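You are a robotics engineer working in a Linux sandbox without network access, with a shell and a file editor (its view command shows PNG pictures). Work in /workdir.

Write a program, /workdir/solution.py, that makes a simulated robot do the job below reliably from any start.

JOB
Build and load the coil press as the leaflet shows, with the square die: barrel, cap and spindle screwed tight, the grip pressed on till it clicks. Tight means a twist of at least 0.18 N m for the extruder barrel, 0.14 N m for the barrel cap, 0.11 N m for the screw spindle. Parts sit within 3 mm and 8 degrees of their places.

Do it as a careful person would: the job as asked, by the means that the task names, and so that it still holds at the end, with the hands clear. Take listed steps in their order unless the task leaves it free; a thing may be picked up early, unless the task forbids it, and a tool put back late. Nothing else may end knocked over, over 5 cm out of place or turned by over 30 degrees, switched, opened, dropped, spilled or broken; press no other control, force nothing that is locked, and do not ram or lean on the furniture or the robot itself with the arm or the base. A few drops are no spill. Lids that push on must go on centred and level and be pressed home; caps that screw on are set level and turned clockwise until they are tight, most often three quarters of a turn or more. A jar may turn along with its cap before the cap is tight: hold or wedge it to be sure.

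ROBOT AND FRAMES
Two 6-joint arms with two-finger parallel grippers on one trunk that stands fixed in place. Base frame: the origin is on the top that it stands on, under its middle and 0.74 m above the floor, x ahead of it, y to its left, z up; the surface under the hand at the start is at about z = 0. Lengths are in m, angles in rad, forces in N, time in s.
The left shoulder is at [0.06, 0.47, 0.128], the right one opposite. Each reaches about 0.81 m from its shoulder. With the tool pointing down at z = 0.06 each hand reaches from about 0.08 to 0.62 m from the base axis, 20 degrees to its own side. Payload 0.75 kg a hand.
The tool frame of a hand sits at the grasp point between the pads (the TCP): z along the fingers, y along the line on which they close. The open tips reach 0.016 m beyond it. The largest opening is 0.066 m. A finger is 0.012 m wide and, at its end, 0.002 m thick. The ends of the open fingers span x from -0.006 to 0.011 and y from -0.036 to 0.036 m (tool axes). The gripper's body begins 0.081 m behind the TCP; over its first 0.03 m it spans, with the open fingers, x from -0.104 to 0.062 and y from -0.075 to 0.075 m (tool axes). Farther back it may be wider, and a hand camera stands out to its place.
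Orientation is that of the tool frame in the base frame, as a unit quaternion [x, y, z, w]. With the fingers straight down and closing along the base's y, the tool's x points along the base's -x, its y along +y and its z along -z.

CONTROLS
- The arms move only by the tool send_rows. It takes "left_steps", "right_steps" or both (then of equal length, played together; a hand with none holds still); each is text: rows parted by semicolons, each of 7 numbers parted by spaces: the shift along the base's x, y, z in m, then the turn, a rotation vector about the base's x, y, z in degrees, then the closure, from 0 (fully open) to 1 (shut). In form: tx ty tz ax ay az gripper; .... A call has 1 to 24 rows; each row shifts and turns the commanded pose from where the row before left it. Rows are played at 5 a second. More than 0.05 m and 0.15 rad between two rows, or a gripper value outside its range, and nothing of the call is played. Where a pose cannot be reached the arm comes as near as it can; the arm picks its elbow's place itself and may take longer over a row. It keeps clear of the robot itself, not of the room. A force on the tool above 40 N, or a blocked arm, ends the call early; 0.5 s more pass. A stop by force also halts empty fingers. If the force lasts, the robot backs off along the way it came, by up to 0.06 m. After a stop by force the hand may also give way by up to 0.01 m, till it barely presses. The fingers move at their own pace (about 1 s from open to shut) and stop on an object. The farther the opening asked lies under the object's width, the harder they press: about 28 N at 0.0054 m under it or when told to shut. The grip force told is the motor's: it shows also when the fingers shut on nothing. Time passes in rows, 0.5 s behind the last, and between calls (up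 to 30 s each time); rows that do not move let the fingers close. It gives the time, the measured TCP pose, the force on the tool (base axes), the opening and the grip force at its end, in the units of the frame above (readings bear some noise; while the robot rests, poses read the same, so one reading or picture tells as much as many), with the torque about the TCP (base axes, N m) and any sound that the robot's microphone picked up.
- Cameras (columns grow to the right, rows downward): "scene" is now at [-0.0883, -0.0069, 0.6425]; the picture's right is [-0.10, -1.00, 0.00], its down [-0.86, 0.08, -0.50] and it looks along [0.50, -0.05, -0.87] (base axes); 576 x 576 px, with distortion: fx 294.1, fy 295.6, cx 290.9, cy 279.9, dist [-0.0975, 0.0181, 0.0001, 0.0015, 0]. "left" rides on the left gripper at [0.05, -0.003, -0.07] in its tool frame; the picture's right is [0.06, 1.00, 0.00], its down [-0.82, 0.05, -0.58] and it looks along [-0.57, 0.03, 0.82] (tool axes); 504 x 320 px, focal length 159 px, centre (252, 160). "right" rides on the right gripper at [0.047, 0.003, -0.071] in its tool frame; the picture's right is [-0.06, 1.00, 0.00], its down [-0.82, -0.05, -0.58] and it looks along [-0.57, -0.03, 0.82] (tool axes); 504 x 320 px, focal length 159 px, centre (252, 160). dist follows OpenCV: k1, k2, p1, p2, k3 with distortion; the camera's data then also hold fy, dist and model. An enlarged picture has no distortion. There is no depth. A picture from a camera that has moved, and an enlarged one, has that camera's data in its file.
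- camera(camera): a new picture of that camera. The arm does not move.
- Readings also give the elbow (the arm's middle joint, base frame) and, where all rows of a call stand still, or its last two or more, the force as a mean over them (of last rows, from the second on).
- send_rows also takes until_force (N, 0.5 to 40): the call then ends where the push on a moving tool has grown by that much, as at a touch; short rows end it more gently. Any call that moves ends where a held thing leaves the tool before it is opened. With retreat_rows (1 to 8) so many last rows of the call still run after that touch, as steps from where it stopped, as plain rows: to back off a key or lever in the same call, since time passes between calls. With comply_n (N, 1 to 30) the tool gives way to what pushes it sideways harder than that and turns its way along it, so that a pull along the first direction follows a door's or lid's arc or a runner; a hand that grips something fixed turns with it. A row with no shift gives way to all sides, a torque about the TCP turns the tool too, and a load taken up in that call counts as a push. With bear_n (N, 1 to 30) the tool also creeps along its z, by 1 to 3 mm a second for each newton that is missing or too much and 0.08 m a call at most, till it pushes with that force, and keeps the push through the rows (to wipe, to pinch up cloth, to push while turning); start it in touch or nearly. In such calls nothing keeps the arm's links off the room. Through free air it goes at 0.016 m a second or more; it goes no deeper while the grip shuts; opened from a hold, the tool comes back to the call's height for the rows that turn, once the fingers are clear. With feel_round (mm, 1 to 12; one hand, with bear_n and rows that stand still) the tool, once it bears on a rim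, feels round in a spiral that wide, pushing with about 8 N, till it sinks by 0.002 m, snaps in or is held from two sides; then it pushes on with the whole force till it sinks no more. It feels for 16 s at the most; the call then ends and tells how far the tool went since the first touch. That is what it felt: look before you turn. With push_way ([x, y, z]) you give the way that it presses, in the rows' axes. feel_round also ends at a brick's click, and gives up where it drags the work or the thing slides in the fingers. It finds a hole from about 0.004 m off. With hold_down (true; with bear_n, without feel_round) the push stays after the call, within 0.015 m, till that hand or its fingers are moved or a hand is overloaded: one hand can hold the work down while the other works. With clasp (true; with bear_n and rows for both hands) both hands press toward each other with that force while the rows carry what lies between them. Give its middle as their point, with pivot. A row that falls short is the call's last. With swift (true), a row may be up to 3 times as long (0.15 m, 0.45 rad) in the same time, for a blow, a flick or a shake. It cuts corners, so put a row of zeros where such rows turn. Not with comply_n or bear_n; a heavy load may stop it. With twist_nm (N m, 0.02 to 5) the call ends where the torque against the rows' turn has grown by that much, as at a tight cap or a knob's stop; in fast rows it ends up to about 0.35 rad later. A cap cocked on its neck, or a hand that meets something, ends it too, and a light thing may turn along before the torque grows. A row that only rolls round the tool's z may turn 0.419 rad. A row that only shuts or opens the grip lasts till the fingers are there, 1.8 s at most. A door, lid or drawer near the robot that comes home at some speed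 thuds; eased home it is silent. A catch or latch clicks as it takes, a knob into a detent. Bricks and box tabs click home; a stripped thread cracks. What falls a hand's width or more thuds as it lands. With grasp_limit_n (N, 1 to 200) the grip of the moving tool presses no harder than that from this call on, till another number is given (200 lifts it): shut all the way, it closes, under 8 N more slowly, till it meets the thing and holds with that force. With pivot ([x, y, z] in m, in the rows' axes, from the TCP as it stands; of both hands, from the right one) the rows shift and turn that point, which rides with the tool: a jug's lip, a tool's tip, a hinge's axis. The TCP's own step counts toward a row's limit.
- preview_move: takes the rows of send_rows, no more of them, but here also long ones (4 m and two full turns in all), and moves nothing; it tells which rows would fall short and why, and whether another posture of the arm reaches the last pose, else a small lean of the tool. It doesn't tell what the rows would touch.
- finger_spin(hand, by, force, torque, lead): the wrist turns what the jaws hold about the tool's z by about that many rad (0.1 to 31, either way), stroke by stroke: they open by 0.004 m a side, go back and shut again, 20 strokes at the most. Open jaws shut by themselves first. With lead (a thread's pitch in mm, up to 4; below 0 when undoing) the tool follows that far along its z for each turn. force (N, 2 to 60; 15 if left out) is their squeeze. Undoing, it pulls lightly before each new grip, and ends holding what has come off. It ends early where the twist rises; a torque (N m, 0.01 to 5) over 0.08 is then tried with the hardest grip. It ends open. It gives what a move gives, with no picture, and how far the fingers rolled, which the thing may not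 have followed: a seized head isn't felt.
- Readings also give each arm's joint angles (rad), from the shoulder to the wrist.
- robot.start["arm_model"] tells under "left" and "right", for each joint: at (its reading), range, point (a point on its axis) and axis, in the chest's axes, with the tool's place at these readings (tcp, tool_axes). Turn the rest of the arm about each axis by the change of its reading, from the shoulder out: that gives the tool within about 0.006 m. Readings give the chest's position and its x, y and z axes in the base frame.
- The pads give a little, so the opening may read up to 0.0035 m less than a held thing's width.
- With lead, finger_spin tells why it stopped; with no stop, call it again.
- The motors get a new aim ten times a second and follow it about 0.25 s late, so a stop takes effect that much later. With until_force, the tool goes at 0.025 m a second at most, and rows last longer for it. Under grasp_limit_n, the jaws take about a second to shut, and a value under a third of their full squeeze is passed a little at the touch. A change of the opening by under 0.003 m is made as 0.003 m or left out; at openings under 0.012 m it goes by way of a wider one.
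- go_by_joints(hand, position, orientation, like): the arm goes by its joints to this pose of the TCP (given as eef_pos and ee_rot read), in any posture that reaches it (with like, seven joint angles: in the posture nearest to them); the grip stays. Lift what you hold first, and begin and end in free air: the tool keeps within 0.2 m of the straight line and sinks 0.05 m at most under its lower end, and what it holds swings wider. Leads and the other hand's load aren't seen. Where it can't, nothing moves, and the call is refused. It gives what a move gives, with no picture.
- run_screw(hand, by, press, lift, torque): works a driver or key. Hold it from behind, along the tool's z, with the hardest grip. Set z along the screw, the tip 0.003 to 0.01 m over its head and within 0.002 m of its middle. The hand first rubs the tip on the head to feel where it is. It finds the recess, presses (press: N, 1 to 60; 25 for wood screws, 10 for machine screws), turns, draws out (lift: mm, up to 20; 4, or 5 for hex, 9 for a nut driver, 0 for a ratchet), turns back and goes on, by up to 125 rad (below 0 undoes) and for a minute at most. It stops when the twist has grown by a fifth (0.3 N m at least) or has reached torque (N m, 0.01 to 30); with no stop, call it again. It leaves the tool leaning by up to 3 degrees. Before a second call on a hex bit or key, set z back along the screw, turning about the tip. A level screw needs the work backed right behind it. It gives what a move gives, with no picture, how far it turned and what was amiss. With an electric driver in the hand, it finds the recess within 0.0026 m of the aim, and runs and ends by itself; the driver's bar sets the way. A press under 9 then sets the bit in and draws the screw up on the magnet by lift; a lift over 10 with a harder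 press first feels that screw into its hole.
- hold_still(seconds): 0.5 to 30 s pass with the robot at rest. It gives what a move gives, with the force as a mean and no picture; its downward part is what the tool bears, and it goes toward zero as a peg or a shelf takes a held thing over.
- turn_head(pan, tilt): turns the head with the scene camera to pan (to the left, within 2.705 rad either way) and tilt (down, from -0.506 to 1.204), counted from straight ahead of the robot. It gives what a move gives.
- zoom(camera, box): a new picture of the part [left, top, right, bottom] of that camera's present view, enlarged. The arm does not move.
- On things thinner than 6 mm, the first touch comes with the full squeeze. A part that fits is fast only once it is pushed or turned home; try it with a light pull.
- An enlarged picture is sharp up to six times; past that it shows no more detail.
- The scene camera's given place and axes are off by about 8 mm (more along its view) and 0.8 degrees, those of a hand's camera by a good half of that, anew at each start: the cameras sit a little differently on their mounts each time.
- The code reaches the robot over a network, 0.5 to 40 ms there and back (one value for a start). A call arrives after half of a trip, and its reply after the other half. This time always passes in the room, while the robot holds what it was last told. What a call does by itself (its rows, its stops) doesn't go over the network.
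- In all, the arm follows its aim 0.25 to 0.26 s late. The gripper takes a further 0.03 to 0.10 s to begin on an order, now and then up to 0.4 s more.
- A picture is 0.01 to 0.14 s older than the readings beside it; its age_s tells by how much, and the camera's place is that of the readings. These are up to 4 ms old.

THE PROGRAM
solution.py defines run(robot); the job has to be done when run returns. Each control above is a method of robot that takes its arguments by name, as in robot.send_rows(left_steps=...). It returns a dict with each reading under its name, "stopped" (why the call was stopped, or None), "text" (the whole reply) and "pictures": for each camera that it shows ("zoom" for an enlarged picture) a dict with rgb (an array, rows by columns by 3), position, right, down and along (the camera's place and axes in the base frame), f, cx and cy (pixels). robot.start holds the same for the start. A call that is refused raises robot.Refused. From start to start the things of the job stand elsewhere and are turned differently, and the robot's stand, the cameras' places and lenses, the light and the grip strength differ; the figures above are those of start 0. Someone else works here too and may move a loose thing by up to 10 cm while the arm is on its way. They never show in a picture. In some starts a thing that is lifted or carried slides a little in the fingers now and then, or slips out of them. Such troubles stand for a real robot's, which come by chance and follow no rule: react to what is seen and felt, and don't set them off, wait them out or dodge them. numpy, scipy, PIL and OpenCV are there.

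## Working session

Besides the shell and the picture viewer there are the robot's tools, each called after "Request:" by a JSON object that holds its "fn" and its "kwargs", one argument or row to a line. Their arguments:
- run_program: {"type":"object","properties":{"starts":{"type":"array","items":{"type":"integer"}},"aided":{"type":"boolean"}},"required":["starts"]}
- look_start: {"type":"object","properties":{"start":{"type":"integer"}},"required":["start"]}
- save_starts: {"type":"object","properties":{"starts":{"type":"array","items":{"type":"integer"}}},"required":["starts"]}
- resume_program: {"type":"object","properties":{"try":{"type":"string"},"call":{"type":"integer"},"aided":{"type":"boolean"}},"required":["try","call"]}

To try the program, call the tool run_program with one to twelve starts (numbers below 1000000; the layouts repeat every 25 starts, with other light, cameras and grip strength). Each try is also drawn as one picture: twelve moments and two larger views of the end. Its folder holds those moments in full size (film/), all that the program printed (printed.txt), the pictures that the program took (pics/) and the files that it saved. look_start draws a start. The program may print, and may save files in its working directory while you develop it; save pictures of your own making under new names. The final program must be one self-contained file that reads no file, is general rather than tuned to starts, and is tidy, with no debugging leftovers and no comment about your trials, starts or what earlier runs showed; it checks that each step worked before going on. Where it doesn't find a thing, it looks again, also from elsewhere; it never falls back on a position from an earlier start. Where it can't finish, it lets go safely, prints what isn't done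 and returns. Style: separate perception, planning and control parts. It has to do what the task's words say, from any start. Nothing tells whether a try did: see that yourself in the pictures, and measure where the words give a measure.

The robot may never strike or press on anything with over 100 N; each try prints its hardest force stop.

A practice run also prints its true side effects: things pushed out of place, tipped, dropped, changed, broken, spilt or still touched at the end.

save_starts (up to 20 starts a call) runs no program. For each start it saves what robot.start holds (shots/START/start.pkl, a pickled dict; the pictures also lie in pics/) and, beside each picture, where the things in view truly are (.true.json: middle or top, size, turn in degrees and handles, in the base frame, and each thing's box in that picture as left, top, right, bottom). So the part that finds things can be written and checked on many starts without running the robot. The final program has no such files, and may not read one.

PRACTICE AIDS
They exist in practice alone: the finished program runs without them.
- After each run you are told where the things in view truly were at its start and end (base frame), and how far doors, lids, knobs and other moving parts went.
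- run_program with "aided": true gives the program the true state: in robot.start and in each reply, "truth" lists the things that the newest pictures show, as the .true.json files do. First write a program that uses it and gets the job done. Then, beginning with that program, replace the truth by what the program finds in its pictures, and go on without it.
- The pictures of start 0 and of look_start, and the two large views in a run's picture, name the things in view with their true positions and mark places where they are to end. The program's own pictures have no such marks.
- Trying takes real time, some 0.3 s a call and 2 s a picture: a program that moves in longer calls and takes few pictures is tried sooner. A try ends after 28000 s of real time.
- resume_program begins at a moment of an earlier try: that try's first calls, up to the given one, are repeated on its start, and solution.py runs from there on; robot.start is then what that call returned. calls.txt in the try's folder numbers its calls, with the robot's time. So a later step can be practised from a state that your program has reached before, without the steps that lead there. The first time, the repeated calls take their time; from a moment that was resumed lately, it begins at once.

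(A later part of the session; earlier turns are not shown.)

View /workdir/view/a.png

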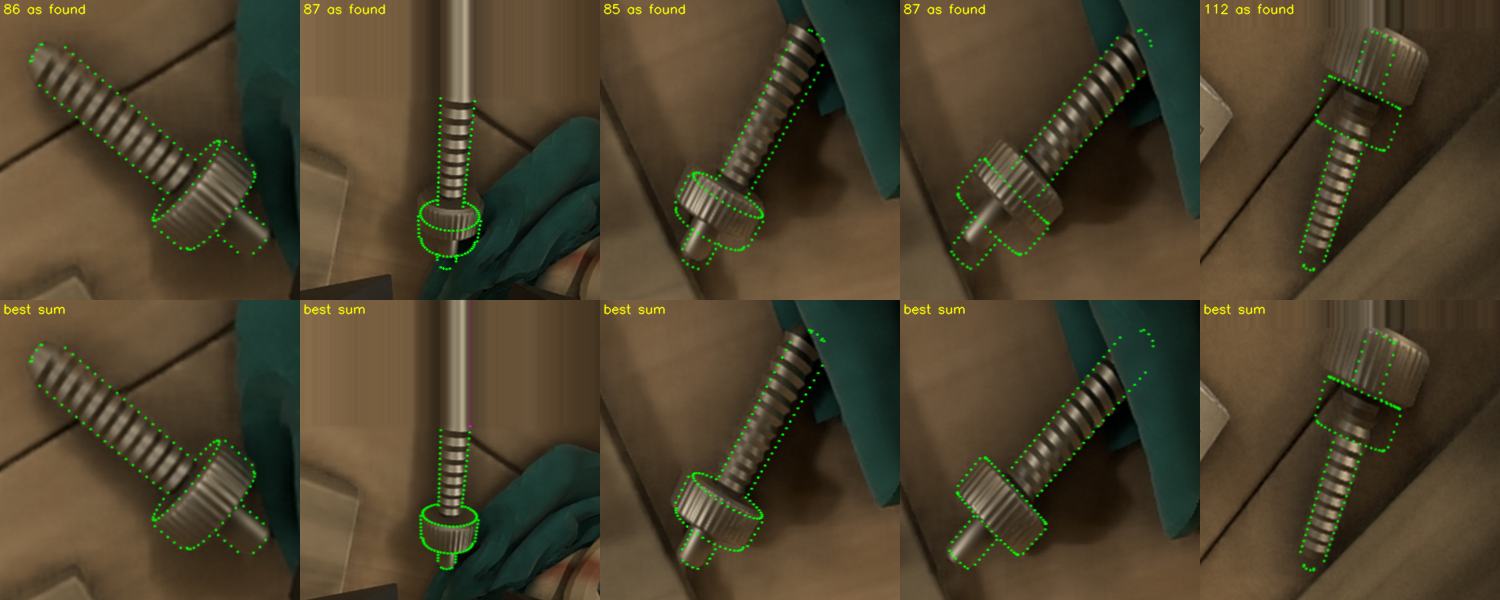

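```bash
cd /workdir && wc src/p[0-9]_*.py && cat src/p0_head.py src/p1_models.py src/p2_vision.py
```

```text
   115    366   3024 src/p0_head.py
   277   1877  13696 src/p1_models.py
   496   2984  24765 src/p2_vision.py
   460   3027  24444 src/p3_planning.py
   232   1189  10276 src/p4_control.py
   372   1972  18583 src/p5_job.py
   340   1894  16827 src/p6_build.py
  2292  13309 111615 total
"""Builds and loads the coil press as its leaflet shows.

Parts of this file: geometry, part models, perception, planning, control, the job.
Lengths are in m and angles in rad, except in the part models, which are in mm.
"""
from dataclasses import dataclass, replace
from functools import cached_property
from itertools import product

import cv2
import numpy as np
from scipy.optimize import least_squares
from scipy.spatial.distance import cdist
from scipy.spatial.transform import Rotation


class Trouble(Exception):
    """A step did not work out; the message says what was seen or felt."""


# ======================================================================================
# Geometry
# ======================================================================================

X, Y, Z = np.eye(3)


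def rot(vector):
    return Rotation.from_rotvec(vector).as_matrix()


def rotvec(matrix):
    return Rotation.from_matrix(matrix).as_rotvec()


def rot_y(angle):
    c, s = np.cos(angle), np.sin(angle)
    return np.array([[c, 0, s], [0, 1, 0], [-s, 0, c]])


def rot_z(angle):
    c, s = np.cos(angle), np.sin(angle)
    return np.array([[c, -s, 0], [s, c, 0], [0, 0, 1]])


def norm(vector):
    return float(np.linalg.norm(vector))


def unit(vector):
    return np.asarray(vector, float) / (norm(vector) + 1e-12)


def wrap(angle, period=2 * np.pi):
    return (angle + period / 2) % period - period / 2


def angle_between(a, b):
    return float(np.arccos(np.clip(unit(a) @ unit(b), -1, 1)))


def turn_onto(a, b):
    """The least rotation that takes direction a to direction b."""
    axis = np.cross(a, b)
    if norm(axis) < 1e-9:
        axis = np.cross(a, X if abs(unit(a)[0]) < 0.9 else Y)
    return rot(unit(axis) * angle_between(a, b))


def around(count, start=0.0):
    return start + np.arange(count) * 2 * np.pi / count


def heading(azimuth):
    return np.array([np.cos(azimuth), np.sin(azimuth), 0.0])


class Pose:
    """A rigid transform: rotation R, then shift p."""

    def __init__(self, R=None, p=(0, 0, 0)):
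        self.R = np.eye(3) if R is None else R
        self.p = np.array(p, float)

    def __matmul__(self, other):
        return Pose(self.R @ other.R, self.p + self.R @ other.p)

    def __call__(self, points):
        return np.asarray(points) @ self.R.T + self.p

    @property
    def inv(self):
        return Pose(self.R.T, -self.R.T @ self.p)

    @property
    def axis(self):
        return self.R[:, 2]

    @property
    def yaw(self):
        return float(np.arctan2(self.R[1, 0], self.R[0, 0]))

    def at(self, height):
        """The point that far along the pose's own z."""
        return self.p + height * self.axis

    def shifted(self, shift):
        return Pose(self.R, self.p + shift)

    def turned(self, R, about):
        return Pose(R @ self.R, about + R @ (self.p - about))

    def toward(self, other, share):
        return Pose(rot(share * rotvec(other.R @ self.R.T)) @ self.R,
                    self.p + share * (other.p - self.p))


# ======================================================================================
# Part models (mm; origin on the axis at the lower end, z up as built in)
# ======================================================================================

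class Shape:
    """A body of tubes and boxes, with the edges that a picture of it shows.

    tubes: (z0, z1, inner radius, outer radius); boxes: (low corner, high corner);
    circles: (z, radius); ribs: circles that show only from close by;
    flanks: (z0, z1, radius) of outlines; lines: (end, end);
    screen: another shape in the same frame that may hide these edges.
    """

    def __init__(self, tubes=(), boxes=(), circles=(), ribs=(), flanks=(), lines=(), screen=None,
                 shiny=False):
        self.screen, self.shiny = screen, shiny
        self.ribs = np.reshape(ribs, (-1, 2)) / 1000
        self.tubes = np.reshape(tubes, (-1, 4)) / 1000
        self.boxes = np.reshape(boxes, (-1, 2, 3)) / 1000
        self.circles = np.reshape(circles, (-1, 2)) / 1000
        self.flanks = np.reshape(flanks, (-1, 3)) / 1000
        self.lines = np.reshape(lines, (-1, 2, 3)) / 1000

    def contains(self, points, skin=0.0003):
        radius, z = np.hypot(points[..., 0], points[..., 1]), points[..., 2]
        inside = np.zeros(z.shape, bool)
        for z0, z1, inner, outer in self.tubes:
            inside |= ((z > z0 + skin) & (z < z1 - skin) & (radius < outer - skin)
                       & (radius >= (inner + skin if inner else 0)))
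        for low, high in self.boxes:
            inside |= ((points > low + skin) & (points < high - skin)).all(-1)
        return inside | self.screen.contains(points) if self.screen else inside

    def distance(self, points):
        """Signed distance of points from the body, its bores counted as filled."""
        radius, z = np.hypot(points[:, 0], points[:, 1]), points[:, 2]
        excess = [np.column_stack([radius - outer, np.maximum(z0 - z, z - z1)])
                  for z0, z1, _, outer in self.tubes]
        excess += [np.maximum(low - points, points - high) for low, high in self.boxes]
        return np.min([np.linalg.norm(np.maximum(e, 0), axis=1) + np.minimum(e.max(1), 0)
                       for e in excess], axis=0)

    def edges(self, eye, step, close=False):
        """Points and tangents of the edges that can be seen from the point eye."""
        points, tangents, lines = [], [], list(self.lines)
        for z, radius in [*self.circles, *self.ribs] if close else self.circles:
            a = around(max(8, int(2 * np.pi * radius / step)))
            points.append(np.column_stack([radius * np.cos(a), radius * np.sin(a), z + 0 * a]))
            tangents.append(np.column_stack([-np.sin(a), np.cos(a), 0 * a]))
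        for z0, z1, radius in self.flanks:
            spread = np.arccos(radius / max(np.hypot(eye[0], eye[1]), radius))
            for side in (-spread, spread) if spread > 0.2 else ():
                foot = radius * heading(np.arctan2(eye[1], eye[0]) + side)
                lines.append((foot + z0 * Z, foot + z1 * Z))
        for a, b in lines:
            count = max(2, int(norm(b - a) / step))
            points.append(a + np.outer((np.arange(count) + 0.5) / count, b - a))
            tangents.append(np.tile(unit(b - a), (count, 1)))
        points, tangents = np.vstack(points), np.vstack(tangents)
        rays = eye - points
        rays /= np.linalg.norm(rays, axis=1, keepdims=True)
        reach = 0.0008 * 1.16 ** np.arange(34)
        seen = ~self.contains(points[:, None] + rays[:, None] * reach[:, None]).any(1)
        return points[seen], tangents[seen]

    @cached_property
    def hull(self):
        """Points that span the body."""
        points = [outer * heading(a) + z * Z for z0, z1, _, outer in self.tubes
                  for z in (z0, z1) for a in around(16)]
        points += [(x, y, z) for box in self.boxes
                   for x in box[:, 0] for y in box[:, 1] for z in box[:, 2]]
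        return np.array(points)

    @cached_property
    def bounds(self):
        return self.hull.min(0), self.hull.max(0)

    @cached_property
    def core(self):
        """Points well inside the tubes: from any side they show the body's colour."""
        return np.array([(0.65 * outer + 0.35 * inner) * heading(a) + (z0 + k * (z1 - z0)) * Z
                         for z0, z1, inner, outer in self.tubes
                         for k in (0.25, 0.75) for a in around(8, k)])


class Heap:
    """Cloths on the table, as mounds over the covered cells of a grid."""

    def __init__(self, covered, cell):
        covered = covered.astype(np.uint8)
        outside, inside = (cv2.distanceTransform(m, cv2.DIST_L2, 5) for m in (1 - covered, covered))
        self.beyond, self.cell = (outside - inside) * cell, cell
        self.bounds = np.zeros(3), np.array([*np.multiply(covered.shape, cell), 0.065])
        self.give = 0.004       # how deep the hand may brush into them

    def distance(self, points):
        cells = np.clip((points[:, :2] / self.cell).astype(int), 0, np.subtract(self.beyond.shape, 1))
        beyond = self.beyond[cells[:, 0], cells[:, 1]]
        slope = 0.8 * (points[:, 2] - 0.015) + 0.6 * beyond
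        return np.max([beyond, slope, points[:, 2] - self.bounds[1][2]], axis=0) + self.give


def stacked(layers, screens=()):
    """One shape out of (shape, height in m) pairs on a common axis, screened by further ones."""
    def gather(name, upward):
        return 1000 * np.concatenate([getattr(shape, name) + height * np.array(upward)
                                      for shape, height in layers])

    return Shape(gather("tubes", (1, 1, 0, 0)), gather("boxes", Z), gather("circles", (1, 0)),
< truncated lines 276-649 >
...edges(pose.inv(view.pose.p), max(spacing * size, 0.0005),
                                   size < ribs_below)
    points = pose(points)
    pixels = view.project(points)
    along = view.project(points + 1e-4 * tangents @ pose.R.T) - pixels
    along /= np.linalg.norm(along, axis=1, keepdims=True) + 1e-12
    return points, pixels, along[:, ::-1] * [1, -1]


def slide_to_match(view, shape, colour, pose, radius):
    """Shift a pose across the line of sight, by radius at most, to where it fits best."""
    middle = pose(shape.hull.mean(0))
    size = view.pixel_size(middle)
    shrink = int(np.clip(round(0.0008 / size), 1, 4))
    reach = int(min(radius / (size * shrink), 110)) + 1
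    _, pixels, normals = edges_in_picture(view, shape, pose, 4 * shrink, 0.001)
    maps = view.oriented_edges(shrink, shape.shiny)
    bins = np.round(np.arctan2(normals[:, 1], normals[:, 0]) / np.pi * 8).astype(int) % 8

    def gather(layers, places, outside):
        total = np.full((2 * reach + 1,) * 2, outside * len(places), np.float32)
        for layer, (x, y) in zip(layers, np.round((places + 0.5) / shrink - 0.5).astype(int)):
            patch = layer[max(y - reach, 0):max(y + reach + 1, 0),
                          max(x - reach, 0):max(x + reach + 1, 0)]
            top, left = max(reach - y, 0), max(reach - x, 0)
            total[top:top + patch.shape[0], left:left + patch.shape[1]] += patch - outside
        return total / max(len(places), 1)

    masks = sectors(pixels, normals)
    score = all_round([gather([maps[b] for b in bins[mask]], pixels[mask], 0.15) for mask in masks],
                      masks)
    if colour:
        tint = shrunk(np.where(view.free, view.likeness(colour), np.float32(0.4)), shrink)
        core = view.project(pose(shape.core))
        score *= 0.3 + 0.7 * gather([tint] * len(core), core, 0.2)
    row, column = np.unravel_index(score.argmax(), score.shape)
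    pixel = view.project(middle) + shrink * np.array([column - reach, row - reach])
    shift = view.pose.p + view.ray(pixel) * size * view.f - middle
    return float(score.max()), pose.shifted(shift)


def fit_edges(view, shape, pose, spreads, prior, doubt):
    """Refine a pose until the shape's edges lie on the picture's, held loosely to a prior."""
    middle = shape.hull.mean(0)
    for spread in spreads:
        points, pixels, normals = edges_in_picture(view, shape, pose, 4, 0.00055 * (spread < 3))
        if view.shows(pixels).sum() < 8:
            break
        offsets, weights = view.nearest_edges(pixels, normals, spread)
        weights = weights * view.shows(pixels)
        local = (points - view.pose.p) @ view.pose.R
        depth = local[:, 2:]
        slope = np.hstack([normals, -(normals * local[:, :2]).sum(1, keepdims=True) / depth])
        slope = slope * view.f / depth @ view.pose.R.T
        centre = pose(middle)
        jacobian = np.hstack([slope, np.cross(points - centre, slope)])
        pull = 2 * spread ** 2 / doubt ** 2
        wanted = np.r_[prior(middle) - centre, rotvec(prior.R @ pose.R.T)]
        step = np.zeros(6)
        for _ in range(4):
            trust = weights / (1 + ((offsets - jacobian @ step) / (0.5 * spread)) ** 2)
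            step = np.linalg.solve(jacobian.T * trust @ jacobian + np.diag(pull),
                                   jacobian.T @ (trust * offsets) + pull * wanted)
        pose = pose.turned(rot(step[3:]), centre).shifted(step[:3])
    return pose


def judge(view, shape, colour, pose):
    _, pixels, normals = edges_in_picture(view, shape, pose, 3, 0.001)
    shown = view.shows(pixels)
    if shown.sum() < 8:
        return Sighting(pose)
    offsets, strength = view.nearest_edges(pixels[shown], normals[shown], 1.5)
    tint = 1.0
    if colour:
        core = view.project(pose(shape.core))
        x, y = np.round(core[view.shows(core)]).astype(int).T
        looks = [view.likeness(look)[y, x] for look in [colour] + ["glint"] * (colour == "black")]
        tint = float(np.max(looks, axis=0).mean()) if len(x) else 0.5
    support, masks = np.full(len(pixels), 0.25), sectors(pixels, normals)
    support[shown] = strength * np.exp(-0.5 * offsets ** 2)
    return Sighting(pose, float(support[shown].mean()), tint,
                    float(all_round([support[mask].mean() for mask in masks], masks)))


def locate(view, shape, colour, guesses, radius, doubt=FREE, keep=4):
    """The best sighting of a shape within radius of any of the guessed poses."""
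    middle = shape.hull.mean(0)
    if radius > 0:
        slid = sorted((slide_to_match(view, shape, colour, guess, radius) for guess in guesses),
                      key=lambda match: -match[0])
        guesses = [pose for _, pose in slid[:keep]]
    wide = float(np.clip(0.0016 / view.pixel_size(guesses[0](middle)), 2.5, 7))
    long = np.ptp(shape.hull[:, 2]) > 0.075 and doubt[3] > 0.1

    def refine(pose, prior, first):
        spreads = np.geomspace(first, 1.3, 3 + int(first))
        return judge(view, shape, colour, fit_edges(view, shape, pose, spreads, prior, doubt))

    def polish(best, prior):
        """A fit may stop short in distance, and that of a long shape in its direction: start again."""
        shares = [share for share in (-0.08, -0.045, -0.02, 0, 0.02, 0.045, 0.08)
                  if abs(share) * norm(best.pose(middle) - view.pose.p) < 2 * doubt[2]]
        restarts = [product(shares, [0], [0])]
        if long:
            restarts = [product([0], [0], (-0.13, -0.08, -0.04, 0.04, 0.08, 0.13)),
                        product(shares, (-0.16, -0.08, 0, 0.08, 0.16), [0])]
        for changes in restarts:
            first, centre = best.pose, best.pose(middle)
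            sight = centre - view.pose.p
            for share, tilt, roll in changes:
                turn = rot(tilt * unit(np.cross(first.axis, sight)) + roll * unit(sight))
                start = first.turned(turn, centre).shifted(share * sight)
                if radius > 0 or doubt is RESTING:
                    _, start = slide_to_match(view, shape, None, start, 0.005)
                best = max(best, refine(start, prior, max(wide / 2, 2)), key=lambda seen: seen.score)
        return best

    fits = [max(((refine(pose, pose, wide), pose) for pose in guesses), key=lambda fit: fit[0].score)]
    if long and radius > 0.01:      # glints on steel may lead a good guess's first fit astray
        fits += [(Sighting(pose), pose) for pose in guesses[:2]]
    return max((polish(*fit) for fit in fits), key=lambda seen: seen.score)


def peaks(view, colour, size, count):
    """Pixels amid the patches, so many pixels wide, that have most of a colour and of edges."""
    size = int(np.clip(size, 5, 150))
    tint = shrunk(view.likeness(colour) * view.free, 2)
    busy = np.max(view.oriented_edges(2), axis=0) * shrunk(view.free, 2)
    worth = cv2.blur(tint, (size // 3 + 1,) * 2) * cv2.blur(busy, (size // 2 + 3,) * 2)
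    found = []
    for _ in range(count):
        _, _, _, pixel = cv2.minMaxLoc(worth)
        found.append(2 * np.array(pixel))
        cv2.circle(worth, pixel, int(0.45 * size), 0, -1)
    return found


def scan(view, part, floor):
    """The likeliest sightings of a loose part anywhere in a view; floor gives the support's height."""
    rise = min(part.height, part.width) / 2 + 0.008 * (part.height < 0.01)
    size = max(part.width, 0.036) / view.pixel_size(view.on_level(view.size / 2, 0))
    dull = part.colour in ("steel", "white")
    matches = []
    for pixel in peaks(view, part.colour, size, 20 if dull else 5):
        middle = view.on_level(pixel, floor(view.on_level(pixel, rise)) + rise)
        if view.ray(pixel)[2] < -0.3:
            matches += [slide_to_match(view, part.shape, part.colour, guess,
                                       max(0.5 * part.height, 0.025))
                        for guess in attitudes(part, middle)]
    groups = []
    for _, pose in sorted(matches, key=lambda match: -match[0]):
        near = [group for group in groups if norm(part.middle(pose) - part.middle(group[0])) < 0.025]
        if near:
            near[0].append(pose)
        elif len(groups) < 3 + dull:
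            groups.append([pose])
    return [locate(view, part.shape, part.colour, group[:10 if dull else 4], 0, RESTING)
            for group in groups]


def find_parts(view, parts, floor, refuted=()):
    """Poses of loose parts in a view, other than the (part, point) pairs known to be false.

    The parts that stand out most claim their places first and are then hidden.
    """
    places, steel = {}, [BARREL, SPINDLE, ROUND_DIE]
    tinted = [part for part in parts if part not in steel]
    for some, least in [(tinted, 0.5), *(([part], 0.4) for part in steel), (parts, 0.3)]:
        sightings = [(part, seen) for part in some if part in parts and part not in places
                     for seen in scan(view, part, floor)]
        for part, seen in sorted(sightings, key=lambda pair: -pair[1].score):
            if (part not in places and seen.score > least
                    and view.shows(view.project(seen.pose(part.shape.core))).mean() > 0.5
                    and all(other is not part or norm(part.middle(seen.pose) - point) > 0.02
                            for other, point in refuted)):
                places[part] = seen.pose
                view.hide_body(part.shape, seen.pose, 1)
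    return places


def find_flat(view, shape, point, radius, step=0.06):
    """A sighting of a shape that stands flat within radius of a point, turned by up to a half turn."""
    guesses = [Pose(rot_z(yaw), point) for yaw in np.arange(0, np.pi, step)]
    return locate(view, shape, None, guesses, radius, FLAT, keep=8)


def find_board(coarse, fine, point):
    """The board in overhead views, whose scale is off by as much as the camera's height is."""
    rough = find_flat(coarse, BOARD.shape, point, 0.33).pose
    guesses = [rough.turned(rot_z(yaw), rough.p).shifted(share * (coarse.pose.p - rough.p))
               for share in np.arange(-0.075, 0.076, 0.0125) for yaw in (-0.03, 0, 0.03)]
    slid = sorted((slide_to_match(coarse, BOARD.shape, None, guess, 0.06) for guess in guesses),
                  key=lambda match: -match[0])
    fits = [locate(coarse, BOARD.shape, None, [pose], 0, LEVEL).pose for _, pose in slid[:8]]
    return max((locate(fine, BOARD.shape, None, [pose], 0.005, UPRIGHT) for pose in fits),
               key=lambda seen: seen.score)


def patches(mask, least):
    """The connected patches of a mask that have more than so many pixels, the largest first."""
    mask = cv2.morphologyEx(mask.astype(np.uint8), cv2.MORPH_OPEN, np.ones((3, 3)))
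    _, labels, stats, _ = cv2.connectedComponentsWithStats(mask)
    areas = stats[1:, cv2.CC_STAT_AREA]
    return [labels == 1 + i for i in np.argsort(-areas) if areas[i] > least]


def leaflet_faces(pose):
    """The corners of the leaflet's foot and of its sheet."""
    return np.split(pose(LEAFLET_EDGES.lines.reshape(-1, 3)), [8])


def find_leaflet(table):
    """The leaflet's pose in a coarse overhead view, where it is the largest pale patch."""
    redness, yellowness = cv2.split(table.chroma[..., :2] - TABLE_HUE)
    pale = patches((redness + yellowness < -0.1) & (redness > -0.22) & (table.free > 0), 2000)
    if not pale:
        return None

    def misfit(pose):
        drawn = np.zeros(table.free.shape, np.uint8)
        for face in leaflet_faces(pose):
            cv2.fillConvexPoly(drawn, cv2.convexHull(table.project(face).astype(np.int32)), 1)
        return (drawn != pale[0]).sum()

    below = table.pose.p * [1, 1, 0]
    ways = np.array([table.on_level(pixel, 0) for pixel in np.argwhere(pale[0])[::10, ::-1]]) - below
    middle = below + unit(ways.mean(0)) * (np.linalg.norm(ways, axis=1).min() + 0.096)
    guesses = [slide_to_match(table, LEAFLET_EDGES, None, Pose(rot_z(yaw), middle), 0.08)[1]
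               for yaw in around(100)]
    return locate(table, LEAFLET_EDGES, None, sorted(guesses, key=misfit)[:4], 0, FLAT).pose


def find_stand(table, press, floor):
    """The stand in an overhead view, by its green foot and the shape that rises from it."""
    outline = stacked([(press, 0), (block(75, 55, 13.5), 0)])
    feet = [table.on_level(pixel, 0.03) for pixel in peaks(table, "green", 110, 2)]
    rough = max((find_flat(table, outline, [*foot[:2], floor(foot)], 0.04, 0.13) for foot in feet),
                key=lambda seen: seen.score)
    top = locate(table, press, None, [rough.pose], 0.025, FLAT).pose
    return max(rough, find_flat(table, outline, top.p, 0, 0.13), key=lambda seen: seen.score)


def find_cloths(table):
    """A mask of the large patches of an overhead view that are greener or bluer than wood."""
    odd = ((table.chroma[..., 0] < TABLE_HUE[0] - 0.25) & (table.free > 0)).astype(np.uint8)
    cloths = np.zeros(odd.shape, np.uint8)
    for patch in patches(cv2.morphologyEx(odd, cv2.MORPH_CLOSE, np.ones((15, 15))), 4500):
        closed = cv2.morphologyEx(patch.astype(np.uint8), cv2.MORPH_CLOSE, np.ones((45, 45)))
        outlines, _ = cv2.findContours(closed, cv2.RETR_EXTERNAL, cv2.CHAIN_APPROX_SIMPLE)
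        cv2.drawContours(cloths, outlines, -1, 1, -1)
    return cloths


def find_floor(table):
    """A mask of the rug that an overhead view shows beyond the table's edge."""
    warmth = cv2.blur(table.chroma[..., :2] - TABLE_HUE, (9, 9))
    grain = cv2.resize(cv2.blur(np.max(table.oriented_edges(2), axis=0), (9, 9)), table.size)
    rug = ((warmth > 0.04) & (warmth < 0.35)).all(2) & (grain > 0.25) & (table.free > 0)
    beyond = [patch for patch in patches(rug, 15000) if patch[:40].any() or patch[-40:].any()]
    return np.any([np.zeros(rug.shape), *beyond], axis=0).astype(np.uint8)


def find_mount(view, opening):
    """The hand camera's true pose in the tool frame, from where it sees the fingers."""
    guesses = [Pose(p=depth * view.pose.axis) for depth in np.arange(-0.02, 0.021, 0.002)]
    fingers = locate(view, finger_outline(opening), None, guesses, 0.02,
                     np.repeat([0.006, 0.004], 3), keep=5)
    return fingers.pose.inv @ view.pose, fingers.edges


def fit_offsets(chain, sightings, surveyed):
    """Joint zero errors that make all sightings of an upright landmark agree, and its place.

    A sighting is the joint angles as read and the landmark's pose in the tool frame.
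    """
    doubt = np.radians([2.5, 1.5, 1.5, 5, 4, 4])

    def misfit(unknown):
        offsets, place = unknown[:6], unknown[6:]
        seen = [chain.forward(q + offsets) @ pose for q, pose in sightings]
        return np.concatenate([offsets / doubt, (place - surveyed) / [0.008, 0.008, 0.003],
                               *(np.r_[(pose.p - place) / 0.0007, pose.axis[:2] / 0.008]
                                 for pose in seen)])

    fit = least_squares(misfit, np.r_[np.zeros(6), surveyed], x_scale=0.01)
    fit = least_squares(misfit, fit.x, x_scale=0.01, loss="soft_l1")
    return fit.x[:6], fit.x[6:], float(np.median(np.abs(fit.fun[9:])))
```

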